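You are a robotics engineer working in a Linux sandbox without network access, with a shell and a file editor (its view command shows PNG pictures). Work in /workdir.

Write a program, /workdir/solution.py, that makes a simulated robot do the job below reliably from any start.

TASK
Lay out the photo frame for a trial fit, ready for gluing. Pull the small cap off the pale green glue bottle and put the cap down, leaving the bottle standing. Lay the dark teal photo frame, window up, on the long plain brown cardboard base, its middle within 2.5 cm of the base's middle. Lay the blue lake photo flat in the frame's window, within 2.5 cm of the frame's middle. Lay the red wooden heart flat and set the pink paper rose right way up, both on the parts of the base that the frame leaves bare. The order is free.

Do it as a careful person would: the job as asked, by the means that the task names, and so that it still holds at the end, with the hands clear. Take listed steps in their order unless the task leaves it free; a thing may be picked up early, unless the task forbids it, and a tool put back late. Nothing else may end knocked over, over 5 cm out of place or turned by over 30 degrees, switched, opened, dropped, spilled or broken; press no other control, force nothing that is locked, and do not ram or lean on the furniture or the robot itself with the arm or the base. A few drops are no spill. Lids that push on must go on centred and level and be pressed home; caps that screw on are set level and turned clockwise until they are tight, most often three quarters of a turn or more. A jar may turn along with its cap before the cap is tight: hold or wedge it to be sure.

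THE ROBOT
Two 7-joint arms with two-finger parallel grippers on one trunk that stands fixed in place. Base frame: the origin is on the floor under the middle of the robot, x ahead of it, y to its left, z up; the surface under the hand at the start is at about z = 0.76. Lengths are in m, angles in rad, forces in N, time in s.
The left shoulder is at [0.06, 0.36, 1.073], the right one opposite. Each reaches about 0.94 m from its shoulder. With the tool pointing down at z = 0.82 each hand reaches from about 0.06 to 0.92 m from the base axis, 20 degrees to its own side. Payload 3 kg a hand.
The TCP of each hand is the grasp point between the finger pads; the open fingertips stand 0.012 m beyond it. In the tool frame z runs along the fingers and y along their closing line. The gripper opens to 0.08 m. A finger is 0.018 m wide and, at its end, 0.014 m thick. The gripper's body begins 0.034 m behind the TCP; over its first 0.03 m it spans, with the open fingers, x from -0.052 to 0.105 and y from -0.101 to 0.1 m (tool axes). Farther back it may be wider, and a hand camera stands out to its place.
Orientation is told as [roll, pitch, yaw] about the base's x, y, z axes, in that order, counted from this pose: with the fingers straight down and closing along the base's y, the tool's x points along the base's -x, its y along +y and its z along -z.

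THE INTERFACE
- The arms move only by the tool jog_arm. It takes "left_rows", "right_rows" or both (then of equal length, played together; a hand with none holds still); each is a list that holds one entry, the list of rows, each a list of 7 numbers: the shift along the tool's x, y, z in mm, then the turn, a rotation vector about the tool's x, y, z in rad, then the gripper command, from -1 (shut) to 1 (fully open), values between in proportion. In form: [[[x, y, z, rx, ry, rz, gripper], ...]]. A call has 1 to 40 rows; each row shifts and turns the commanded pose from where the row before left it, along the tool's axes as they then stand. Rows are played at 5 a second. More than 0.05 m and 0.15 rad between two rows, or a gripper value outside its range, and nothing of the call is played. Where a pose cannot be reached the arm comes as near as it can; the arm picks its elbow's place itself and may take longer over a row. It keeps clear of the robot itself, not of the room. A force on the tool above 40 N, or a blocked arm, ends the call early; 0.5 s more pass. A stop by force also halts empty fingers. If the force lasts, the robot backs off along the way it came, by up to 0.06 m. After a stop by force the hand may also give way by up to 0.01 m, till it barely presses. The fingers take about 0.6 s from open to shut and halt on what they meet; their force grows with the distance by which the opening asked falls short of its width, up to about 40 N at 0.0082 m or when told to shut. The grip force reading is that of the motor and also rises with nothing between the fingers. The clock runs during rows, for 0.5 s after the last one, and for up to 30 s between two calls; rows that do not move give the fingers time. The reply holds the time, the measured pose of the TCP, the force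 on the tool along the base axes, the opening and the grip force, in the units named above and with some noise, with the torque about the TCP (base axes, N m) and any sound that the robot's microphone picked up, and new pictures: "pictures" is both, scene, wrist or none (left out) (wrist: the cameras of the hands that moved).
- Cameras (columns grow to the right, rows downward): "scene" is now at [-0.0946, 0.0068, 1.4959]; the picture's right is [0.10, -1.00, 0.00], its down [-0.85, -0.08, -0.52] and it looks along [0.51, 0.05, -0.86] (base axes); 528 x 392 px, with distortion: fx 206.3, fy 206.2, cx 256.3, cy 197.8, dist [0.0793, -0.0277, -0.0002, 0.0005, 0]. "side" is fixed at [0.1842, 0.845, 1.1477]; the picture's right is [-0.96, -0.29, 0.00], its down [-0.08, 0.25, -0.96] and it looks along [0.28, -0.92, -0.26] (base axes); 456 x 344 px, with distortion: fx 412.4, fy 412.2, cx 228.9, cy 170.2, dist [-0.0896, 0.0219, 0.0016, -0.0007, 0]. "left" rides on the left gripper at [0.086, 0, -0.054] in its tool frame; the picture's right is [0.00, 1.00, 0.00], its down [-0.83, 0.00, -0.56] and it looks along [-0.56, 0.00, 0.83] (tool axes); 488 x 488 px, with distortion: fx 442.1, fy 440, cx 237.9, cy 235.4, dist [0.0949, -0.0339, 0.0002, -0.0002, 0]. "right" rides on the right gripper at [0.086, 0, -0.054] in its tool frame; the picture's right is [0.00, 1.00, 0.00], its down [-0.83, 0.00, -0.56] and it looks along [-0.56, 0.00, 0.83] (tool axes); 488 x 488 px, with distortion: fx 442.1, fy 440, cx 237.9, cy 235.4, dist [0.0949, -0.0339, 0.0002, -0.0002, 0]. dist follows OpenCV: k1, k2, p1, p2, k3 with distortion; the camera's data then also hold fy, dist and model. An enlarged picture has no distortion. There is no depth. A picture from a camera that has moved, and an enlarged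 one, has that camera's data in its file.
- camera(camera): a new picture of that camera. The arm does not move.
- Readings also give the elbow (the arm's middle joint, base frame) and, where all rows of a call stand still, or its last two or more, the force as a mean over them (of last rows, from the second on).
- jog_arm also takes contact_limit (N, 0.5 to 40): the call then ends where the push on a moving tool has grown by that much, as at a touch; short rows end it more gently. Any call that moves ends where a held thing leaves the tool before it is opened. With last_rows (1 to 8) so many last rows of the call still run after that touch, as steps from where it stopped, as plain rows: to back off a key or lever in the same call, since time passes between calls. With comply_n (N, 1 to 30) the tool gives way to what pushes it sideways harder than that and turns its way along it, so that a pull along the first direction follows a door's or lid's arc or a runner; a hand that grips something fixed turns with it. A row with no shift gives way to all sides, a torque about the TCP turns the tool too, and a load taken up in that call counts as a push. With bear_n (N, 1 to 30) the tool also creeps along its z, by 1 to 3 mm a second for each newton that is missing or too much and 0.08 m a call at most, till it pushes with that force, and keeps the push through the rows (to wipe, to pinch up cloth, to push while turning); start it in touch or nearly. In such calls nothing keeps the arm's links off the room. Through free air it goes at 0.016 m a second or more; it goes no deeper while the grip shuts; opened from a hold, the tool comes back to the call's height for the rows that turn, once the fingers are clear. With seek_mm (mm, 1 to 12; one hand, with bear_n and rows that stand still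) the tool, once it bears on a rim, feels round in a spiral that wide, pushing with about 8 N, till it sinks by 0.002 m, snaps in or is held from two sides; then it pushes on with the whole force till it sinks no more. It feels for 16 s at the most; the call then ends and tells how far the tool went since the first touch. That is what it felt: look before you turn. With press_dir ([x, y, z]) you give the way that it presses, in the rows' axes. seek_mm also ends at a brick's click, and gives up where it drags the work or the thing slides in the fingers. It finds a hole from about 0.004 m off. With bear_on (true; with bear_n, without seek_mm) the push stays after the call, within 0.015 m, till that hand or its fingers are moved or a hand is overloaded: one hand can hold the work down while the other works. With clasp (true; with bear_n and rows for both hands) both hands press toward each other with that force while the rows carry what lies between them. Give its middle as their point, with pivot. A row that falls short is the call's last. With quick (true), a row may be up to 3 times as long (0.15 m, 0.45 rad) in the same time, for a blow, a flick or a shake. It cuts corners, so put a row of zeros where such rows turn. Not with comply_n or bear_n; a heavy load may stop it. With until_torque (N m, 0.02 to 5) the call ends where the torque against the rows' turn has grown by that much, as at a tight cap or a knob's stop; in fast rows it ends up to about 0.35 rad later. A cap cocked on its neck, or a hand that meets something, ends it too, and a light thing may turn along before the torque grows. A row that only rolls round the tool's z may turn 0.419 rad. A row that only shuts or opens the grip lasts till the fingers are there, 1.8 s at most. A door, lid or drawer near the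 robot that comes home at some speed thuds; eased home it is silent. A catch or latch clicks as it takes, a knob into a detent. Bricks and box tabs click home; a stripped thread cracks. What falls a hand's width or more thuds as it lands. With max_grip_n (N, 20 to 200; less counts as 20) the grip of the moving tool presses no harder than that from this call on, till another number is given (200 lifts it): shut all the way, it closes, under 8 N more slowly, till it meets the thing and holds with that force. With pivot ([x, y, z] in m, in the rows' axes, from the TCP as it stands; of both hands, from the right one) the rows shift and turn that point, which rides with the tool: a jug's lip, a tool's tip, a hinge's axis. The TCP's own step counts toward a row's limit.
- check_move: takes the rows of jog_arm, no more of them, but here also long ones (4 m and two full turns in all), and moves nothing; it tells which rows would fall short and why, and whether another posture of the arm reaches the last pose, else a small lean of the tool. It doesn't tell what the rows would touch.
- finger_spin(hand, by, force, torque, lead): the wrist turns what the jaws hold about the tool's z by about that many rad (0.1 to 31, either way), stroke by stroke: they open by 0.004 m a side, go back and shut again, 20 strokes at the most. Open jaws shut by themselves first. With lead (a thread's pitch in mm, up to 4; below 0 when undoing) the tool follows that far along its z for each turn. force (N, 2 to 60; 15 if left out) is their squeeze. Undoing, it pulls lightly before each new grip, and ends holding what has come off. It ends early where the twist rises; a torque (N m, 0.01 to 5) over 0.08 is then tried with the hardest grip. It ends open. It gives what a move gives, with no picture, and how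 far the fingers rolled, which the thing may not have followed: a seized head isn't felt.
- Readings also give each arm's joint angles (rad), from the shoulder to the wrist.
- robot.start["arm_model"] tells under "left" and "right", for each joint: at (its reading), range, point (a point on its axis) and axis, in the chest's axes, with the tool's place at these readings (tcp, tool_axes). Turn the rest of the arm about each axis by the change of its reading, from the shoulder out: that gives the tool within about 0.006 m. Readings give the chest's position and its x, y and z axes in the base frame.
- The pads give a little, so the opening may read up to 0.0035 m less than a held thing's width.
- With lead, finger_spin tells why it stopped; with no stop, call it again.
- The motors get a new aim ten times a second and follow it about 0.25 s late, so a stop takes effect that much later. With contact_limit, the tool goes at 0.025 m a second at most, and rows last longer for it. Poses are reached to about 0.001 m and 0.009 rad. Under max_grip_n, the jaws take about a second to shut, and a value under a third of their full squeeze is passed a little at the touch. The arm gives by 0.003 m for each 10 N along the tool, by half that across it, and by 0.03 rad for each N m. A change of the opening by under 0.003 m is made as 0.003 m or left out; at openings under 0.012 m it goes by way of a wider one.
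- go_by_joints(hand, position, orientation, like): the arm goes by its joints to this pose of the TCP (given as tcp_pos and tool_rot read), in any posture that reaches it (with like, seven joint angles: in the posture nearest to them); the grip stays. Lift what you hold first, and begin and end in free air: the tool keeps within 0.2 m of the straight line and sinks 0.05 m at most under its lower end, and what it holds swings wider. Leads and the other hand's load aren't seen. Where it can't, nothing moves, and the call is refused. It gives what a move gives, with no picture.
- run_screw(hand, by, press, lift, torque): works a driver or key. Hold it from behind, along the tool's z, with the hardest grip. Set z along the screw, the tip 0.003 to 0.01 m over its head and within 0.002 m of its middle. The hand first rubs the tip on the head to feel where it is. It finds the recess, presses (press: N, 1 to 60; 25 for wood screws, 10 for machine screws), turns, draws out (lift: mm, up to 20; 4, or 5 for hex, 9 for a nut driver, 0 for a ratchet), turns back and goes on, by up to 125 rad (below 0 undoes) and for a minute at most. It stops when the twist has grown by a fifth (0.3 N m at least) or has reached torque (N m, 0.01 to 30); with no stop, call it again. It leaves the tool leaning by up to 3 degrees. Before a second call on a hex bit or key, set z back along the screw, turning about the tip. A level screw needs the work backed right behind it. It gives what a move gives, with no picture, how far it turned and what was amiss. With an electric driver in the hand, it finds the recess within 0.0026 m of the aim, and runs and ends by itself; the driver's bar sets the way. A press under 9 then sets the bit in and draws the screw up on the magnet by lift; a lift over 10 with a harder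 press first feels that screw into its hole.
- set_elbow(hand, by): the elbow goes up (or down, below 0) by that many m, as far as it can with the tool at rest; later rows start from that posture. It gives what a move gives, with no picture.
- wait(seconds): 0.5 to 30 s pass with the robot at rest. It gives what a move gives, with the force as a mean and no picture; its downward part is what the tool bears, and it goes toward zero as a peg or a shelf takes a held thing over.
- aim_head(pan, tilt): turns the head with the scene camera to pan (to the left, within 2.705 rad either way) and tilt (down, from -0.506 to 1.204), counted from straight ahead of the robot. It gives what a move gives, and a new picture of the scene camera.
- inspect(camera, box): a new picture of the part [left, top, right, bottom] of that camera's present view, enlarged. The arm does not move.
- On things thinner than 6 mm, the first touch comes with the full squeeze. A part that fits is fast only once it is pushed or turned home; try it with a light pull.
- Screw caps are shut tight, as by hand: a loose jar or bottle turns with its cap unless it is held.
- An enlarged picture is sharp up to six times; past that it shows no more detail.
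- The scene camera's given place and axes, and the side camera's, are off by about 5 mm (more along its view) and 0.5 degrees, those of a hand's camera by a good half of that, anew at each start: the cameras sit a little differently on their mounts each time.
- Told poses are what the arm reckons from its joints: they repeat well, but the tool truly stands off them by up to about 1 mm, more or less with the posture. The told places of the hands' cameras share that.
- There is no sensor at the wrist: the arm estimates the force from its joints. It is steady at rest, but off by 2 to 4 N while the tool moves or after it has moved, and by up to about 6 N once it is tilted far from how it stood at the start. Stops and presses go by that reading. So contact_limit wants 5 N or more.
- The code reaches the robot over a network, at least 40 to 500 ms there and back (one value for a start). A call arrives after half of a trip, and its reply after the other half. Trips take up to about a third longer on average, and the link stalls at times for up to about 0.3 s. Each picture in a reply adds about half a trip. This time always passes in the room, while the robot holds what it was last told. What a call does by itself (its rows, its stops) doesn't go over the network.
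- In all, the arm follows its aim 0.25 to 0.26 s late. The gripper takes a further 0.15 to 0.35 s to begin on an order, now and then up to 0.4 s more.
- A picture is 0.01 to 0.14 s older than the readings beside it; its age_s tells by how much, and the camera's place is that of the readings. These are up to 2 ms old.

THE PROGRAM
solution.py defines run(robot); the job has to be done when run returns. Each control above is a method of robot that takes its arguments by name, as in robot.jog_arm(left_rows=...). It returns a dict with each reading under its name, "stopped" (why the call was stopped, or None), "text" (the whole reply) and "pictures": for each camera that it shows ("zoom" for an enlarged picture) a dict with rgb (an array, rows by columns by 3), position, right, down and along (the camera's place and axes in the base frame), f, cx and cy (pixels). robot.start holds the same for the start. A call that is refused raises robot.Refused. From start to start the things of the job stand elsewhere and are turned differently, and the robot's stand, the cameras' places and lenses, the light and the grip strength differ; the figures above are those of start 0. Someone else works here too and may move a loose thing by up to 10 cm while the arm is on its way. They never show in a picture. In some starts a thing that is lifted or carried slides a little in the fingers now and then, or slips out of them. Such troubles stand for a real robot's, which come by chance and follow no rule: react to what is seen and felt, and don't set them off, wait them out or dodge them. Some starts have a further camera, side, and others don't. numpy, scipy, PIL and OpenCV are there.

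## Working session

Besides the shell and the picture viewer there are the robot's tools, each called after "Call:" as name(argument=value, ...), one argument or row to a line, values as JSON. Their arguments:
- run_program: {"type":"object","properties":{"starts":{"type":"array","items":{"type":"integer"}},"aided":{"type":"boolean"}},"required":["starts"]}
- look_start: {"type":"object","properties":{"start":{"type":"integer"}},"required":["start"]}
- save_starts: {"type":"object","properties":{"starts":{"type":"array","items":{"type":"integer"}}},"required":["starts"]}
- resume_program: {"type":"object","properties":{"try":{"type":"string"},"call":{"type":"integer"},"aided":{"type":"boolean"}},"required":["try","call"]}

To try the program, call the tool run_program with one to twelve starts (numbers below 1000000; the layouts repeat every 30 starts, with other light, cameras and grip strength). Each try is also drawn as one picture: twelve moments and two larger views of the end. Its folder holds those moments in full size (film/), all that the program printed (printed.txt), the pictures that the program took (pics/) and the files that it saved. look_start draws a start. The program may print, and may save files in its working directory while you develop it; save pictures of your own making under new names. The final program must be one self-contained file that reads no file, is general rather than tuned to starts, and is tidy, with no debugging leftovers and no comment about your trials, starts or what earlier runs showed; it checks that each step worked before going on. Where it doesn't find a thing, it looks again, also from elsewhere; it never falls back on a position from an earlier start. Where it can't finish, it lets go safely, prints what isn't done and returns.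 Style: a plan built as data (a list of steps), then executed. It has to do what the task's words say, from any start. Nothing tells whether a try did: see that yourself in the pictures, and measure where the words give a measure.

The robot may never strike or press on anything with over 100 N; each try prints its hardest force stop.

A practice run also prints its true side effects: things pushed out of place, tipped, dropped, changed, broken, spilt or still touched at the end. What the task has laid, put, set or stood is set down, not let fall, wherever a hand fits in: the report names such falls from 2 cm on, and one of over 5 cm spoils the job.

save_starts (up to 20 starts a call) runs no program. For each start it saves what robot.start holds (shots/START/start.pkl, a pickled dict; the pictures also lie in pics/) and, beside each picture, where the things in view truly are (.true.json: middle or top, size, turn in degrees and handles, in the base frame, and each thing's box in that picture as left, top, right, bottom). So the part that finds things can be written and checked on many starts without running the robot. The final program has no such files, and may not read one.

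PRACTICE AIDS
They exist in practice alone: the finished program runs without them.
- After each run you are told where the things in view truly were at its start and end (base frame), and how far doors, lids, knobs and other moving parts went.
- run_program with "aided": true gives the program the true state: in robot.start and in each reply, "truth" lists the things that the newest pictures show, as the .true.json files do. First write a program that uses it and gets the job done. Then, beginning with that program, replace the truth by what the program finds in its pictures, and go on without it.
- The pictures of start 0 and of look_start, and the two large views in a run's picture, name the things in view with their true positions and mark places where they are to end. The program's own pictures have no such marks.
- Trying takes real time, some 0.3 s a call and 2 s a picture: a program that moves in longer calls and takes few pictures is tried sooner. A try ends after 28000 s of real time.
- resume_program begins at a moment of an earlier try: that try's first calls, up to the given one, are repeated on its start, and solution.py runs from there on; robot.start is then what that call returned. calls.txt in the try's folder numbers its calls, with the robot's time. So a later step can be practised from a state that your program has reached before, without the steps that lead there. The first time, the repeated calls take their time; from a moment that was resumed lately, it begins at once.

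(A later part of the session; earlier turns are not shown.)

```bash
cd /workdir && cat src/f_work.py src/g_plan.py
```

```text
# ---------------------------------------------------------------- the work

CARRY_HEIGHT = 0.03  # of a thing's underside over the table: clear of a rose on the base
BOTTLE_GRIP_HEIGHT = 0.069
BOTTLE_LIFT = 0.013
OVERHANG = 0.032  # of the photo over the table's edge, so that a finger gets under it

# Openings at which each thing is held.
HOLDS = {'bottle': (0.033, 0.043), 'cap': (0.0095, 0.017), 'frame': (0.015, 0.026), 'photo': (0.0006, 0.004),
         'heart': (0.017, 0.036), 'rose': (0.017, 0.03)}
# Closing line, grip point in the thing's own axes, and cost.
GRIPS = {'heart': [(90 * DEG, (0.006, 0), 0.1), (45 * DEG, (0.002, 0.0035), 0), (-45 * DEG, (0.002, -0.0035), 0)],
         'rose': [(closing * DEG, (0, 0), 0) for closing in range(0, 180, 30)]}


def tips_on(point, axes):
    """The pose that has the lowest edge of the fingertips at a point."""
    low_side = -np.sign(axes[2, 0]) * FINGER_HALF_WIDTH
    tilted = min(1.0, abs(axes[2, 0]) / 0.4)
    over = axes @ [0.4 * tilted * low_side, 0, FINGERTIP]
    return Pose(point - at_height(over, axes[2] @ [low_side, 0, FINGERTIP]), axes)


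def fingertips(pose, width):
    """Points on the ends of the fingers at an opening."""
    across = [side * (width / 2 + out) for side in (-1, 1) for out in (0, FINGER_THICKNESS + 0.002)]
    return pose.at + lattice([-FINGER_HALF_WIDTH, FINGER_HALF_WIDTH], across, [FINGERTIP]) @ pose.axes.T


def under_photo(foot, heading, slope, dip, roll, depth, width):
    """The pose whose lower finger reaches by depth under the near end of a photo that slopes up from its far end."""
    end = foot + SIZE['photo'][0] * (np.sin(slope) * UP - np.cos(slope) * flat(heading))
    axes = tool(heading, dip)
    return Pose(end + axes @ [width / 2, 0, depth - FINGERTIP], tool(heading, dip, roll))


def transfer(name, thing, goal, grip):
    """The poses of moving a flat thing: view, over it, grip, lifted, over the goal, and set down."""
    end = carried(grip, thing, goal)
    high = grip.at[2] - thing.at[2] + max(TABLE + CARRY_HEIGHT, thing.at[2] + 0.015)
    return [view_of(name, thing, grip.axes), shifted(grip, 0.025 * UP), grip, raised(grip, high), raised(end, high), end]


def bottle_grip(bottle):
    """The side grip of a standing bottle, with the fingers along its yaw."""
    return Pose(bottle.at + BOTTLE_GRIP_HEIGHT * UP, tool(bottle.yaw, 6 * DEG))


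class Job(Bench):
    """The steps of the work, and the checks on them."""

    def __init__(self, robot):
        super().__init__(robot)
        self.bottle_home = None
        self.bottle_turn = 0.0
        self.cap_off = False

    # ---- taking and setting down

    def grasp(self, hand, name, force=20):
        hand.jaws(0, force)
        self.check_hold(hand, name)

    @staticmethod
    def check_hold(hand, name):
        least, most = HOLDS[name]
        if not least <= hand.opening <= most:
            raise Setback(f'the {name} is not in the fingers (opening {hand.opening:.4f} m)')

    def lower(self, hand, name, pose):
        """Lowers what a hand holds to a pose, or till it rests."""
        hand.move(shifted(pose, 0.01 * UP), step=0.01)
        if hand.feel(shifted(pose, 0.0002 * UP)):
            hand.play([shifted(hand.pose, 0.0007 * UP)], 0.003)
        self.check_hold(hand, name)

    def set_down(self, hand, name, pose):
        self.lower(hand, name, pose)
        hand.jaws(hand.opening + 0.016)
        hand.move(shifted(hand.pose, 0.05 * UP), step=0.015)

    def finger_cost(self, pose, width, name):
        """Grows as the open fingers come near other things."""
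        tips = fingertips(pose, width)
        below = [other for other, thing in self.things.items() if thing.at[2] + SIZE[other][2] < tips[:, 2].min() + 0.002]
        return 60 * max(0, 0.012 - self.space(tips, name, *below).min())

    def let_go(self, side):
        """After a setback: sets down what a hand may still hold, and draws it clear."""
        hand = getattr(self, side)
        if hand.asked == 0:
            hand.jaws(0, 20)
            if hand.opening > HOLDS['photo'][1]:
                hand.feel(Pose(at_height(hand.pose.at, TABLE), hand.pose.axes))
                hand.play([shifted(hand.pose, 0.001 * UP)], 0.003)
            hand.jaws(OPEN if hand is self.left else hand.opening + 0.02)
        clear = backed(hand.pose, 0.06 if hand is self.left else 0.03)
        if hand.pose.at[2] < TRAVEL_HEIGHT:
            hand.play([clear, raised(clear, TRAVEL_HEIGHT)], 0.015)
        if hand is self.left:
            self.bottle_held = False
            self.things.pop('bottle', None)

    # ---- bottle and cap

    def bottle_spot(self):
        """A clear place for the bottle that both hands reach, away from the rest of the work."""
        places = lattice(np.arange(self.edge + 0.06, 0.62, 0.01), np.arange(0.16, 0.42, 0.01), [TABLE])
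        work = np.min([box_gap(box_of(name, self.things[name]), places)
                       for name in ('frame', 'photo', 'base') if name in self.things], axis=0, initial=1.0)
        reach = np.linalg.norm((places - self.right.arm.shoulder)[:, :2], axis=1)
        score = (4 * np.minimum(self.space(places, 'bottle'), 0.055) + 2 * np.minimum(work, 0.13)
                 - 3 * np.maximum(reach - 0.82, 0) - 0.3 * np.linalg.norm(places[:, :2] - [0.5, 0.3], axis=1))
        return places[np.argmax(score)]

    def bottle_way(self, start, goal):
        """The poses that carry the bottle low over the table, round other things, to a goal."""
        bends = (start.at + goal.at) / 2 + lattice(*[np.linspace(-0.12, 0.12, 13)] * 2, [0])
        ways = np.concatenate([np.linspace(start.at, bends, 12), np.linspace(bends, goal.at, 12)])
        costs = (200 * (np.maximum(0.035 - self.space(ways, 'bottle'), 0) ** 2).sum(0)
                 + (np.linalg.norm(np.diff(ways, axis=0), axis=2) ** 2).sum(0) * 20 + (ways[..., 0].min(0) < self.edge + 0.04))
        bend = Thing(bends[np.argmin(costs)], start.yaw + wrap(goal.yaw - start.yaw) / 2)
        return [shifted(bottle_grip(place), BOTTLE_LIFT * UP) for place in (start, bend, goal)] + [bottle_grip(goal)]

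    def take_bottle(self, goal_for):
        """Takes the bottle by its side with the left hand and stands it where goal_for says for that heading."""
        hand = self.left

        def options(bottle):
            found = []
            for swerve in np.arange(-60, 46, 15) * DEG:
                bottle = bottle._replace(yaw=bearing(bottle.at - hand.arm.shoulder) + swerve)
                grip = bottle_grip(bottle)
                found.append(Option([view_of('bottle', bottle, tool(bottle.yaw, 25 * DEG)), backed(grip, 0.08), grip,
                                     *self.bottle_way(bottle, goal_for(bottle.yaw))], 0.1 * abs(swerve), bottle))
            return found

        route = self.sight(hand, 'bottle', options)
        bottle, grip = route.note, route.poses[2]
        for distance in (0.08, 0.04):
            hand.move(backed(grip, distance), step=0.015)
            if not self.measure(hand, 'bottle') or apart(self.things['bottle'].at, bottle.at) > 0.02:
                raise Setback('the bottle is no longer where it was seen')
        if hand.feel(grip, step=0.004):
            raise Setback('the left hand met something on its way to the bottle')
        self.grasp(hand, 'bottle')
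        self.bottle_held = True
        self.bottle_home = bottle.at if self.bottle_home is None else self.bottle_home
        self.carry_bottle(goal_for(bottle.yaw))

    def held_bottle(self):
        return Thing(at_height(self.left.pose.at, TABLE), bearing(self.left.pose.axes[:, 2]))

    def carry_bottle(self, goal):
        start = self.held_bottle()
        *way, end = self.bottle_way(start, goal)
        try:
            self.left.move(*way, step=0.012)
            self.lower(self.left, 'bottle', end)
        finally:
            self.things['bottle'] = self.held_bottle()
            self.bottle_turn += wrap(self.things['bottle'].yaw - start.yaw)

    def hold_bottle(self):
        spot = self.bottle_spot()
        self.take_bottle(lambda heading: Thing(spot, -90 * DEG))

    def cap_routes(self):
        """Ways to take the cap from the side opposite the left hand, pull it off and stand it beside the bottle."""
        bottle = self.held_bottle()
        places = np.array([bottle.at + reach * flat(bottle.yaw + side * DEG)
                           for reach in (0.06, 0.08) for side in range(-60, 61, 20)])
        off_way = np.linalg.norm(places[:, None] - np.linspace(bottle.at, self.bottle_home, 20), axis=2).min(1)
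        scores = (2 * np.minimum(self.space(places, 'bottle'), 0.035) + 2 * np.minimum(places[:, 0] - self.edge, 0.06)
                  + np.minimum(off_way, 0.06) + 0.1 * places[:, 1])
        seat, options = Thing(bottle.at + CAP_SEAT * UP, 0.0), []
        for dip, (place, score) in product((55 * DEG, 65 * DEG), zip(places, scores)):
            grip = Pose(seat.at + 0.017 * UP, tool(bottle.yaw + np.pi, dip))
            end = carried(grip, seat, Thing(place, 0.0))
            options.append(Option([backed(grip, 0.06), grip, shifted(grip, 0.028 * UP), raised(end, grip.at[2] + 0.028), end],
                                  -10 * score, place))
        return options

    def uncap(self):
        hand = self.right
        hand.asked = 0.035
        route = hand.begin(self.cap_routes(), self.room(hand))
        planned = self.held_bottle()
        for _ in range(3):
            if not self.measure(hand, 'bottle'):
                raise Setback('the top of the bottle did not show')
            if apart(self.things['bottle'].at, self.left.pose.at) < 0.008:
                break
            self.left.jaws(0.055)
            if self.measure(hand, 'bottle'):
                self.left.move(bottle_grip(planned._replace(at=self.things['bottle'].at)), step=0.005)
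            self.grasp(self.left, 'bottle')
        shift = self.things['bottle'].at - planned.at
        _, grip, pulled, over, end = (shifted(pose, shift) for pose in route.poses)
        hand.move(backed(grip, 0.03), step=0.01)
        if hand.feel(grip, step=0.003):
            raise Setback('the right hand met something on its way to the cap')
        self.grasp(hand, 'cap')
        hand.move(pulled, step=0.003)
        self.check_hold(hand, 'cap')
        self.cap_off = True
        hand.move(over, step=0.015)
        hand.move(shifted(end, 0.02 * UP), step=0.02)
        self.set_down(hand, 'cap', end)
        self.things['cap'] = Thing(route.note + shift, 0.0)

    def return_bottle(self):
        hand = self.left

        def home(heading):
            return Thing(self.bottle_home, heading - self.bottle_turn)

        if self.bottle_held:
            self.carry_bottle(home(self.held_bottle().yaw))
        else:
            self.take_bottle(home)
        self.bottle_held = False
        hand.jaws(OPEN)
        hand.move(backed(hand.pose, 0.08), step=0.012)
        if not self.measure(hand, 'bottle'):
            raise Setback('the bottle does not show where it was stood')

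    def bottle_stands_free(self):
        if self.bottle_held or 'bottle' not in self.things:
            return False
        return self.bottle_home is None or (apart(self.things['bottle'].at, self.bottle_home) < 0.03
                                            and abs(self.bottle_turn) < 20 * DEG)

    # ---- frame, heart and rose

    def frame_on_base(self):
        frame, base = self.things.get('frame'), self.things.get('base')
        return bool(frame and base and apart(frame.at, base.at) < 0.012
                    and abs(wrap(frame.yaw - base.yaw - np.pi / 2, np.pi)) < 15 * DEG)

    def frame_goal(self):
        """The frame lies across the base, which leaves both ends of the base bare."""
        base = self.things['base']
        return self.things['frame'] if self.frame_on_base() else Thing(base.at + SIZE['base'][2] * UP, base.yaw + np.pi / 2)

    def lay_frame(self):
        hand, base = self.right, self.look('base')
        border = (SIZE['frame'][1] + WINDOW[1]) / 4

        def options(frame):
            found = []
            for side, facing, crossing in product((-1, 1), (0, np.pi), (-np.pi / 2, np.pi / 2)):
                for axes, cost in leanings(frame.yaw + facing, frame.at, hand.arm.shoulder):
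                    grip = tips_on(to_world(frame, [0, side * border, WINDOW_FLOOR + 0.002]), axes)
                    poses = transfer('frame', frame, Thing(base.at + SIZE['base'][2] * UP, base.yaw + crossing), grip)
                    found.append(Option(poses, cost + sum(self.finger_cost(pose, 0.04, 'frame') for pose in (grip, poses[-1]))))
            return found

        _, above, grip, lifted, over, end = self.sight(hand, 'frame', options).poses
        frame = self.things['frame']
        hand.asked = 0.04
        hand.move(shifted(above, 0.02 * UP), above, step=0.02)
        if hand.feel(shifted(grip, (TABLE - frame.at[2]) * UP), step=0.0015):
            hand.move(shifted(hand.pose, 0.002 * UP), step=0.003)
        self.grasp(hand, 'frame')
        self.photo_play = -np.inf
        try:
            hand.move(raised(lifted, hand.pose.at[2] + 0.01), over, step=0.015)
            self.set_down(hand, 'frame', end)
        finally:
            spin = bearing(hand.pose.axes[:, 1]) - bearing(grip.axes[:, 1])
            self.things['frame'] = self.lying('frame', hand.pose.at + turned(spin * UP) @ (frame.at - grip.at), frame.yaw + spin)
        self.look('base')

    def on_bare_base(self, name):
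        if not {name, 'base'} <= set(self.things):
            return False
        middle = at_height(self.things[name].at, 0)
        return (box_gap(box_of('base', self.things['base']), middle) < -0.017
                and box_gap(box_of('frame', self.frame_goal()), middle) > SIZE[name][1] / 2 + 0.003)

    def off_frame_place(self, name):
        """Whether the heart or the rose leaves room for the frame and the fingers that bring it."""
        if not {name, 'base'} <= set(self.things) or self.on_bare_base(name):
            return True
        return box_gap(box_of('frame', self.frame_goal()), at_height(self.things[name].at, 0)) > 0.035

    def bare_spot(self, name):
        """The middle of the base's bare end that falls to the heart or the rose."""
        base = self.things['base']
        shift = to_local(base, self.frame_goal().at)[0]
        ends = [to_world(base, [shift / 2 + side * (SIZE['base'][0] + SIZE['frame'][1]) / 4, 0, SIZE['base'][2]])
                for side in (-1, 1)]
        own = self.things[name].at
        other = self.things.get({'heart': 'rose', 'rose': 'heart'}[name])
        if other is None:
            return min(ends, key=lambda end: apart(end, own))
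        costs = [apart(ends[k], own) + apart(ends[1 - k], other.at) + (apart(ends[k], other.at) < 0.05) for k in (0, 1)]
        return ends[int(np.argmin(costs))]

    def lay_trim(self, name):
        """Moves the heart or the rose onto a bare end of the base."""
        hand, width = self.right, SIZE[name][1] + 0.018
        if 'base' not in self.things or not self.frame_on_base():
            self.look('base')

        def options(thing):
            found, spot = [], self.bare_spot(name)
            for (closing, offset, cost), side, spin in product(GRIPS[name], (-1, 1), (-60 * DEG, 0, 60 * DEG)):
                for axes, lean_cost in leanings(thing.yaw + closing + side * np.pi / 2, thing.at, hand.arm.shoulder):
                    grip = tips_on(to_world(thing, [*offset, 0.001]), axes)
                    poses = transfer(name, thing, Thing(spot, thing.yaw + spin), grip)
                    crowding = sum(self.finger_cost(pose, width, name) for pose in (grip, poses[-1]))
                    found.append(Option(poses, cost + lean_cost + 0.05 * abs(spin) + crowding))
            return found

        _, above, grip, lifted, over, end = self.sight(hand, name, options).poses
        hand.asked = width
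        hand.move(above, shifted(grip, 0.016 * UP), step=0.015)
        hand.feel(shifted(grip, -0.0035 * UP))
        if hand.pose.at[2] > grip.at[2] + 0.002:
            raise Setback(f'the fingers came down on something at the {name}')
        hand.move(shifted(hand.pose, 0.0007 * UP), step=0.003)
        self.grasp(hand, name)
        try:
            hand.move(lifted, over, step=0.015)
            self.set_down(hand, name, end)
        finally:
            self.things[name] = self.lying(name, hand.pose.at, 0.0)
        self.look('base')

    # ---- photo

    def photo_in_window(self):
        return self.photo_play > -0.0005

    def slide_photo(self, path_for):
        """Presses on the photo with both fingertips and slides it along the places that path_for gives."""
        hand = self.right

        def options(photo):
            photo = photo._replace(yaw=wrap(photo.yaw, np.pi))
            found, path = [], path_for(photo)
            for facing in (0, np.pi):
                for axes, cost in leanings(photo.yaw + facing, photo.at, hand.arm.shoulder):
                    press = tips_on(to_world(photo, [0.006, 0, SIZE['photo'][2]]), axes)
                    found.append(Option([view_of('photo', photo, axes), shifted(press, 0.012 * UP), press,
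                                         *[carried(press, photo, place) for place in path]], cost, path[-1]))
            return found

        route = self.sight(hand, 'photo', options)
        _, above, press, *path = route.poses
        photo = self.things['photo']
        hand.asked = 0.024
        hand.move(shifted(above, 0.02 * UP), above, step=0.02)
        if not hand.feel(shifted(press, -0.008 * UP)):
            raise Setback('the fingers did not meet the photo')
        if not self.measure(hand, 'photo') or apart(self.things['photo'].at, photo.at) > 0.01:
            print('PRESS CHECK FAILED', self.unseen, self.things['photo'].at - photo.at)
        hand.play([shifted(pose, (hand.pose.at[2] - press.at[2]) * UP) for pose in path], 0.008, bear_n=5)
        self.things['photo'] = route.note
        hand.move(shifted(hand.pose, 0.03 * UP), step=0.01)

    def way_to_edge(self, photo):
        """Two places by which the photo slides clear of other things till it juts over the table's edge."""
        outline = lattice([-0.5, 0, 0.5], [-0.5, 0, 0.5], [0]) * SIZE['photo']
        best = None
        for back, aside, end_y in product((0.0, 0.05, 0.12), np.arange(-2, 7) * 0.02, np.arange(-6, 9) * 0.02):
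            end = np.array([self.edge - OVERHANG + SIZE['photo'][0] / 2, end_y, photo.at[2]])
            via = np.array([max(end[0], photo.at[0] - back), photo.at[1] + aside, photo.at[2]])
            middles = np.vstack([np.linspace(photo.at, via, 6), np.linspace(via, end, 14)])
            space = self.space(middles[:, None] + outline, 'photo').min(1)
            cost = (np.sum(np.maximum(0.025 - space, 0) ** 2) * 500 + apart(photo.at, via) + apart(via, end)
                    + 0.3 * abs(end_y - 0.02))
            if best is None or cost < best[0]:
                best = cost, [Thing(via, photo.yaw if back == aside == 0 else 0.0), Thing(end, 0.0)]
        return best[1]

    def juts_out(self):
        photo = self.things['photo']
        return (abs(self.edge - photo.at[0] + SIZE['photo'][0] / 2 - OVERHANG) < 0.006
                and abs(wrap(photo.yaw, np.pi)) < 8 * DEG)

    def photo_routes(self):
        """Ways to pinch the jutting photo, stand its far end in the window and let it down on the lower finger."""
        photo, window = self.things['photo'], self.window_floor()
        heading = wrap(photo.yaw, np.pi)
        foot = at_height(photo.at + flat(heading) * SIZE['photo'][0] / 2, TABLE)
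        options = []
        for roll, facing, dip in product((np.pi / 2, -np.pi / 2), (0, np.pi), np.array([46, 54, 62]) * DEG):
            scoop = [under_photo(foot + 0.002 * part * flat(heading), heading, 14 * DEG * part, (49 - 9 * part) * DEG,
                                 roll, 0.017, OPEN) for part in (0, 0.5, 1)]
            before = shifted(scoop[0], -0.004 * flat(heading))
            way = window.yaw + facing
            goal = window.at + 0.0005 * UP + (WINDOW[0] / 2 - 0.005) * flat(way)
            stood = under_photo(goal, way, dip + 2 * DEG, dip, roll, 0.014, 0)
            lowered = [under_photo(goal, way, slope, dip + part * (62 * DEG - dip), roll, 0.012, 0.03)
                       for part, slope in zip((0.25, 0.5, 0.75, 1), np.linspace(dip - 7 * DEG, 16 * DEG, 5)[1:])]
            options.append(Option([backed(before, 0.07), before, *scoop, shifted(scoop[-1], [0.04, 0, 0.045]),
                                   shifted(stood, 0.025 * UP), stood, *lowered, shifted(lowered[-1], -0.014 * flat(way))],
                                  abs(dip - 46 * DEG)))
        return options

    def carry_photo(self):
        """Slides the photo to the table's edge, as it is too thin to be taken off the top, and lays it in the window."""
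        hand = self.right
        self.look_at_edge()
        for _ in range(3):
            if 'photo' not in self.things or not self.juts_out():
                self.slide_photo(self.way_to_edge)
            self.look('frame')
            self.look('photo', np.arange(-90, 91, 30) * DEG)
            if self.juts_out():
                break
        else:
            raise Setback('the photo did not come to the edge of the table')
        _, before, *scoop, lifted, over, stood = (poses := hand.begin(self.photo_routes(), self.room(hand, 'photo')).poses)[:8]
        *lowered, drawn = poses[8:]
        hand.move(before, step=0.01)
        hand.move(*scoop, step=0.005)
        self.grasp(hand, 'photo', force=200)
        try:
            hand.move(lifted, over, step=0.015)
            hand.move(stood, step=0.005)
            self.check_hold(hand, 'photo')
        finally:
            self.things['photo'] = self.lying('photo', hand.pose.at + 0.04 * hand.pose.axes[:, 2], bearing(hand.pose.axes[:, 2]))
        hand.jaws(0.03)
        hand.move(*lowered, step=0.005)
        hand.move(drawn, shifted(drawn, 0.04 * UP), step=0.005)

    def lay_photo(self):
        """Brings the photo to the window or, where it already lies over it, slides it to the middle."""
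        self.find('photo')
        photo, window = self.things['photo'], self.window_floor()
        if apart(photo.at, window.at) < 0.06:
            self.slide_photo(lambda photo: [Thing(at_height(window.at, photo.at[2]), photo.yaw + wrap(window.yaw - photo.yaw, np.pi))])
        else:
            self.carry_photo()
        self.look('frame', window.yaw + np.array([-30, 0, 30, 150, 180, 210]) * DEG)


# ---------------------------------------------------------------- the plan

Step = namedtuple('Step', 'goal hand action is_done needs', defaults=(lambda job: True,))
TRIES = 6


def trim_step(goal, name, is_done):
    return Step(goal, 'right', lambda job: job.lay_trim(name), lambda job: is_done(job, name))


PREPARING = [
    Step('look over the table', 'right', Job.survey, lambda job: job.chart is not None),
    Step('true the cameras', 'right', Job.true_cameras, lambda job: job.cameras_trued),
    Step('hold the bottle', 'left', Job.hold_bottle, lambda job: job.bottle_held),
]
UNCAPPING = [
    Step('pull the cap off and put it down', 'right', Job.uncap, lambda job: job.cap_off, lambda job: job.bottle_held),
]
CLEARING = [trim_step(f"move the {name} out of the frame's way", name, Job.off_frame_place) for name in ('heart', 'rose')]
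LAYING = [
    Step('lay the frame on the base', 'right', Job.lay_frame, Job.frame_on_base),
    Step('lay the photo in the window', 'right', Job.lay_photo, Job.photo_in_window, Job.frame_on_base),
    trim_step('lay the heart on the base', 'heart', Job.on_bare_base),
    trim_step('set the rose on the base', 'rose', Job.on_bare_base),
]
FINISHING = [
    Step('stand the bottle back in its place', 'left', Job.return_bottle, Job.bottle_stands_free),
    Step('take the hands clear', 'right', Job.park, lambda job: not job.parking()),
]
# The laying steps come twice: the second round mends whatever a later step has disturbed.
PLAN = PREPARING + UNCAPPING + CLEARING + LAYING + LAYING + FINISHING


def carry_out(job, step):
    """Tries a step till its check holds; a step whose check already holds is passed over."""
    job.poor_views = []
    for _ in range(TRIES):
        if step.is_done(job) or not step.needs(job):
            return
        try:
            step.action(job)
        except (Setback, job.robot.Refused) as setback:
            print(f'Trying to {step.goal}: {setback}.')
            job.let_go(step.hand)


def run(robot):
    job = Job(robot)
    for step in PLAN:
        carry_out(job, step)
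    undone = [step.goal for step in UNCAPPING + LAYING + FINISHING if not step.is_done(job)]
    print('Not done: ' + '; '.join(undone) + '.' if undone else 'All done.')
```

```bash
cd /workdir && cat dev/spy.py dev/mock.py dev/mk2.sh dev/sub.py dev/shots.py dev/v1.py; ls runs; nproc
```

```text
# ======== development only: logs calls, pictures and errors against the truth
import pickle, traceback
NAMES={'bottle':'glue bottle','frame':'photo frame','base':'cardboard base','photo':'lake photo','heart':'wooden heart','rose':'rolled paper rose','cap':'glue bottle cap'}
TRUTH={}; SHOTS=[]; LOG=[]
def log(*a): LOG.append(' '.join(map(str,a)))
def note(rep):
    tr=rep.get('truth')
    if tr:
        if isinstance(tr,dict): tr=tr.get('things',tr)
        for t in tr:
            if 'centre' in t: TRUTH[t['name']]=t
    return rep
def true_thing(name):
    t=TRUTH.get(NAMES[name])
    if t is None: return None
    if name=='photo':
        c=np.array(t['own_corners']); return Thing(np.r_[c.mean(0)[:2],c[:,2].min()],bearing(c[2]+c[3]-c[1]-c[0]))
    return Thing(np.r_[t['centre'][:2],t['foot_top_z'][0]],(t['yaw']+90-5*(name=='base'))*DEG)
class Spy:
    def __init__(s,robot):
        s.r=robot; s.start=note(robot.start); s.Refused=robot.Refused; s.n=0; s.tag='survey'; s.job=None
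    def __getattr__(s,k):
        def call(**a):
            s.n+=1
            rep=note(getattr(s.r,k)(**a))
            for c,p in (rep.get('pictures') or {}).items():
                SHOTS.append(dict(call=s.n,tag='survey' if c in('scene','zoom') else s.tag,cam=c,pic={k:v for k,v in p.items() if k!='rgb'},png=cv2.imencode('.png',p['rgb'])[1],truth={n:true_thing(n) and tuple(true_thing(n)) for n in NAMES},
                    known={n:tuple(t) for n,t in s.job.things.items()},edge=s.job.edge,error=getattr(s.job,c).pose.axes@getattr(s.job,c).camera_error if c in('left','right') else s.job.head_error))
            if k in('jog_arm','go_by_joints'):
                h=a.get('hand') or ('left' if 'left_rows' in a else 'right')
                log(f"  {s.n} t={rep['t']} {k[:3]} {h[0]} n={len(a.get(h+'_rows',[[]])[0])} p={rep[h+'_tcp_pos']} F={rep[h+'_contact_force']} op={rep[h+'_opening']} {rep['stopped'] or ''}")
            return rep
        return call
_spot,_spotted,_see,_measure,_edge,_true,_carry_out,_run,_init=spot,Bench.spotted,Bench.see,Bench.measure,Bench.look_at_edge,Bench.true_cameras,carry_out,run,Job.__init__
def spot(view,name,*a):
    r=_spot(view,name,*a); view.score=r[0]; return r
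def miss(name,t):
    T=true_thing(name)
    if not t: return 'NONE'
    return f'{np.round(t.at,4)} {t.yaw/DEG:.1f}'+('' if T is None else f' err {np.round(1000*(t.at-T.at),1)} {wrap(t.yaw-T.yaw,2*np.pi if name=="heart" else np.pi)/DEG*(name not in("rose","bottle")):.1f}')
def spotted(self,view,name,allowed):
    t=_spotted(self,view,name,allowed)
    if view.eye[2]>1.4: log(' survey',name,f'{view.score:.2f}',miss(name,t))
    return t
def see(self,view,name):
    r=_see(self,view,name); log(' see',self.robot.n,name,f'{view.score:.2f}',miss(name,r and self.things[name])); return r
def measure(self,hand,name):
    self.robot.tag=name; r=_measure(self,hand,name)
    if name=='frame' and self.window: log(' window',np.round(1000*self.window.thing.at[:2],1),np.round(self.window.sides,1),round(self.window.scale,3),'play',round(1000*self.photo_play,1))
    return r
def look_at_edge(self):
    self.robot.tag='edge'; e=self.edge; _edge(self); log(' edge',round(e,4),'->',round(self.edge,4))
def true_cameras(self):
    _true(self); log(' trued',np.round(1000*self.right.camera_error,1),np.round(1000*self.head_error,1))
def init(self,robot): _init(self,robot); robot.job=self
Bench.spotted,Bench.see,Bench.measure,Bench.look_at_edge,Job.__init__=spotted,see,measure,look_at_edge,init
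PLAN=[s._replace(action=true_cameras) if s.action is _true else s for s in PLAN]
def carry_out(job,step):
    if not step.is_done(job): log('STEP',step.goal,job.robot.n)
    _carry_out(job,step)
_print=print
def print(*a): log('PRINT',*a); _print(*a)
def run(robot):
    try: _run(Spy(robot))
    except Exception: print(traceback.format_exc())
    finally:
        open('log.txt','w').write('\n'.join(LOG)+'\n'); pickle.dump(SHOTS,open('shots.pkl','wb'))
"""Kinematic stand-in for the robot: only for checking routes offline."""
import sys,time,io,contextlib,importlib.util,numpy as np
sys.path.insert(0,'/workdir/dev'); import lay
spec=importlib.util.spec_from_file_location('S',sys.argv[1]); S=importlib.util.module_from_spec(spec); spec.loader.exec_module(S)
from scipy.spatial.transform import Rotation as Rot
DEG=S.DEG
class Mock:
    Refused=RuntimeError
    def __init__(m,s,jit=0):
        st=lay.start(s%30); th=lay.things(s%30); rng=np.random.default_rng(s)
        m.T={k:S.Thing(S.at_height(th[n]['centre'],0.76),(th[n].get('yaw',-83)+90)*DEG) for k,n in S.NAMES.items() if k!='cap'}
        m.edge=m.T['photo'].at[0]-0.38
        if s>=30:
            k=['base','heart','rose','frame','bottle'][(s//30-1)%5]
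            for _ in range(200):
                t=S.Thing(m.T[k].at+rng.uniform(0.04,0.1)*S.flat(rng.uniform(0,7)),m.T[k].yaw+rng.uniform(-.5,.5))
                P=S.to_world(t,S.lattice(np.linspace(-.5,.5,7),np.linspace(-.5,.5,5),[0])*S.SIZE[k])*[1,1,0]
                if P[:,0].min()>m.edge+0.01 and all(S.box_gap(S.box_of(o,m.T[o]),P).min()>0.015 for o in m.T if o!=k) and t.at[0]<0.92: m.T[k]=t; break
        m.arm={h:S.Arm(st['arm_model'][h],np.array(st['chest position'])) for h in('left','right')}
        m.q={h:np.array(st[h+'_joint angles']) for h in m.arm}; m.op={h:0.08 for h in m.arm}; m.held={h:None for h in m.arm}
        m.t=0; m.calls=0; m.pic=st['pictures']; m.swings=0; m.minlim=9; m.npic=0
        m.start={**st,**m.rep()}
    def pose(m,h):
        a,R=m.arm[h].forward(m.q[h][None])[:2]; return S.Pose(a[0],R[0])
    def rep(m,stop=None):
        r={'t':round(m.t,1),'stopped':stop}
        for h in m.arm:
            p=m.pose(h); r[h+'_tcp_pos']=np.round(p.at,4).tolist(); r[h+'_tool_rot']=Rot.from_matrix(p.axes@S.TOOL_AT_REST).as_euler('xyz').tolist()
            r[h+'_joint angles']=m.q[h].tolist(); r[h+'_opening']=m.op[h]; r[h+'_contact_force']=[0,0,0]; r[h+'_grip_force']=20
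        S.true_thing=lambda n: m.T.get(n)
        return r
    def support(m,p,skip=None):
        z=0.76
        for k in('base','frame'):
            if k!=skip and S.box_gap(S.box_of(k,m.T[k]),p*[1,1,0])<0: z=max(z,m.T[k].at[2]+(0.01 if k=='base' else 0.004))
        return z
    def jog_arm(m,**a):
        h='left' if 'left_rows' in a else 'right'; rows=a[h+'_rows'][0]; p=m.pose(h); m.calls+=1; m.t+=0.8; stop=None
        assert len(rows)<=40
        for r in rows:
            assert np.linalg.norm(r[:3])<=50 and np.linalg.norm(r[3:6])<=0.15
            old=p; p=S.Pose(p.at+p.axes@r[:3]/1000,p.axes@S.turned(r[3:6])); m.t+=max(0.2,np.linalg.norm(r[:3])/25 if 'contact_limit' in a else 0)
            q=m.q[h][None]
            for _ in range(4): q,_m=m.arm[h].follow(q,S.Pose(p.at[None],p.axes[None]))
            m.q[h]=q[0]; m.minlim=min(m.minlim,np.minimum(q-m.arm[h].low,m.arm[h].high-q).min())
            k=m.held[h] or ('photo' if 'bear_n' in a else None)
            if k:
                d=p.axes@old.axes.T; m.T[k]=S.Thing(p.at+d@(m.T[k].at-old.at),m.T[k].yaw+Rot.from_matrix(d).as_rotvec()[2])
            w=(r[6]+1)*0.04
            if w<1e-6 and not m.held[h]:
                k=min(m.T,key=lambda k:np.linalg.norm(m.T[k].at+[0,0,0.06*(k=='bottle')]-p.at)-{'frame':.04,'photo':.04,'base':-1}.get(k,0))
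                if k=='bottle' and h=='right': k='cap'; m.T[k]=S.Thing(m.T['bottle'].at+[0,0,.109],0)
                m.held[h]=k; m.op[h]={'cap':.0126,'bottle':.038,'heart':.027,'rose':.024,'frame':.0187,'photo':.0017}[k]; m.t+=2
            elif w>1e-6:
                k=m.held[h]; m.op[h]=w; m.held[h]=None
                if k=='photo': m.T[k]=S.Thing(m.T['frame'].at+[0,0,.004],m.T['frame'].yaw)
                elif k: m.T[k]=m.T[k]._replace(at=S.at_height(m.T[k].at,m.support(m.T[k].at,k)))
            if 'contact_limit' in a:
                k=m.held[h]; low=m.T[k].at if k else min(S.fingertips(p,m.op[h]),key=lambda v:v[2])
                if low[2]<m.support(m.T[k].at if k else p.at,k)-0.0001 and p.at[0]>m.edge: stop='force'; break
        return m.rep(stop)
    def go_by_joints(m,hand,position,orientation,like):
        m.t+=1.5+np.abs(m.q[hand]-like).max(); m.q[hand]=np.array(like); m.calls+=1; m.swings+=1; return m.rep()
    def camera(m,camera): m.calls+=1; m.npic+=1; return {**m.rep(),'pictures':m.pic}
    def aim_head(m,**a): return m.camera('scene')
    def inspect(m,**a): return m.camera('scene')
class FakeView:
    eye=np.array([0,0,1.]); score=1
    def balance(s,e): return s
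    def table_edge(s,*a): return M.edge+0.002
    def sample(s,l,p,o): return np.ones(np.shape(p)[:-1])
S.hand_view=lambda p: FakeView()
def f_see(self,view,name):
    t=M.T[name]; old=self.things.get(name)
    if old and name not in S.PATCH: t=t._replace(yaw=old.yaw+S.wrap(t.yaw-old.yaw,np.pi))
    self.things[name]=t; return True
def f_survey(self,ruled_out=()):
    self.park()
    if self.chart is None: self.edge=M.edge
    self.chart=FakeView()
    for n in S.THINGS: self.things.setdefault(n,M.T[n])
S._see=f_see; S.Bench.survey=f_survey; S.PLAN[0]=S.PLAN[0]._replace(action=f_survey)
S.window_outline=lambda v,f: S.Outline(f,np.ones(4),1.0)
class Quiet(S.Spy):
    def __getattr__(s,k):
        def call(**a):
            rep=getattr(s.r,k)(**a)
            if k in('jog_arm','go_by_joints'):
                h=a.get('hand') or ('left' if 'left_rows' in a else 'right'); print(' ',k,h,rep['t'],rep[h+'_tcp_pos'],np.round(rep[h+'_joint angles'],2),rep['stopped'] or '')
            return rep
        return call
S.Spy=Quiet; S.log=print; S.print=print
import os; os.chdir('/tmp')
for s in eval(sys.argv[2]):
    M=m=Mock(s); t0=time.time(); f=io.StringIO()
    with contextlib.redirect_stdout(f): S.run(m)
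    out=f.getvalue(); step=''; bad=[]
    for l in out.splitlines():
        if l.startswith('STEP'): step=l
        if l.startswith(('Trying','Not done','Traceback','PRESS')): bad.append(l)
    if len(sys.argv)>3: print(out)
    print(s,f'sim {m.t:.0f}s calls {m.calls} pics {m.npic} swings {m.swings} lim {m.minlim:.2f} cpu {time.time()-t0:.0f}s',bad or '',flush=True)
cd /workdir/dev; (OMP_NUM_THREADS=1 python3 mock.py ${3:-../solution.py} "range($1,$2,2)" > /tmp/a.txt &  OMP_NUM_THREADS=1 python3 mock.py ${3:-../solution.py} "range($1+1,$2,2)" > /tmp/b.txt; wait); sort -n /tmp/a.txt /tmp/b.txt > /tmp/c.txt
grep '\[' /tmp/c.txt | cut -c1-260; awk '{s+=$3; c+=$5; w+=$9; n++; if($11<0.02)l++} END{print n,"runs: sim",s/n,"calls",c/n,"swings",w/n,"at limit",l}' /tmp/c.txt
def sub(p,*pairs):
    s=open(p).read()
    for a,b in pairs:
        assert s.count(a)==1,(a,s.count(a)); s=s.replace(a,b)
    open(p,'w').write(s)
def between(p,a,b,new):
    s=open(p).read(); i=s.index(a); j=s.index(b,i) if b else len(s); open(p,'w').write(s[:i]+new+s[j:])
import sys,pickle,cv2,numpy as np
sys.path.insert(0,'/workdir')
from mont import mont
def load(run):
    S=pickle.load(open(f'/workdir/runs/{run}/shots.pkl','rb'))
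    for s in S: s['pic']['rgb']=cv2.imdecode(s['png'],1); s['run']=run
    return S
def lab(s):
    im=s['pic']['rgb'].copy(); cv2.putText(im,f"{s['run'][:3]}/{s['run'][9:]} {s['call']} {s['tag']}",(5,24),0,0.8,(255,255,0),2); return im
if __name__=='__main__':
    ims=[]
    for a in sys.argv[3:]:
        run,*sel=a.split(':'); 
        for s in load(run):
            if not sel or s['tag'] in sel or str(s['call']) in sel or s['cam'] in sel: ims.append(lab(s))
    mont(ims,int(sys.argv[1]),'/tmp/m.png',float(sys.argv[2]))
import glob,os,time
exec(open('/workdir/src/a_head.py').read()); exec(open('/workdir/src/d_vision.py').read())
import shots,sys
sys.path.insert(0,'/workdir'); from mont import mont
np.set_printoptions(precision=2,suppress=True,linewidth=170)
def arr(p): return {k:(np.array(v) if isinstance(v,list) else v) for k,v in p.items() if v is not None}
def err(n,t,T): return '%5.1f %5.1f %5.1f'%(*(1000*(t.at-T.at)[:2]), wrap(t.yaw-T.yaw,2*np.pi if n=='heart' else np.pi)/DEG*(n not in('rose','bottle')))
runs=[os.path.basename(r) for r in sorted(glob.glob('/workdir/runs/01[12]_*'))]
if __name__=='__main__':
  for run in runs:
    S=shots.load(run); z=[arr(s['pic']) for s in S if s['cam']=='zoom'][:2]
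    T={k:Thing(*v) for k,v in [s for s in S if s['cam']=='zoom'][0]['truth'].items() if v}; edge=T['photo'][0][0]-0.38
    if sys.argv[1]=='scene':
        t=time.time(); v=View(z,[0.7,0],1.25,0.002).balance(edge); o=run
        for n in('frame','base','photo','heart','rose','bottle'):
            sc,th=spot(v,n,(v.places[...,0]>edge)&(v.places[...,1]<0.45),TABLE,[]); o+=f' | {sc:.2f} {err(n,th,T[n])}'
        print(o,round(time.time()-t,1)); continue
    for s in S:
        n=s['tag']
        if n!=sys.argv[1]: continue
        T={k:Thing(*v) for k,v in s['truth'].items() if v}
        t=time.time(); v=hand_view(arr(s['pic'])).balance(edge)
        sc,th=spot(v,n,v.seen,T[n].at[2],[box_of('frame',T['frame'])] if n=='base' else [])
        r=th and refine(v,n,th)
        if not r: print(run,s['call'],'none'); continue
        o=f"{run[:3]}/{run[9:]:2} {s['call']:3} {s['cam'][0]} {sc:.2f} {err(n,th,T[n])} -> {err(n,r,T[n])}"
        if hasattr(v,'sides'): o+=f" {v.sides} {np.round(1000*v.fit[3:],1)}"
        if n=='frame': w=find_window(v,r); l=to_local(r,w.at)*np.sign(np.cos(r.yaw-T[n].yaw)); o+=f" W {np.round(1000*l[:2],1)} {(w.yaw-r.yaw)/DEG:.1f} {v.sides} {np.round(1000*v.fit[3:],1)}"
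        print(o,round(time.time()-t,1))
003_start0
004_start0
005_start0
006_start0
007_start0
008_start0
009_start0
010_start0
011_start0
012_start1
012_start17
012_start19
012_start22
012_start23
012_start4
013_start1
014_start12
014_start2
014_start3
014_start5
014_start6
014_start8
2
```

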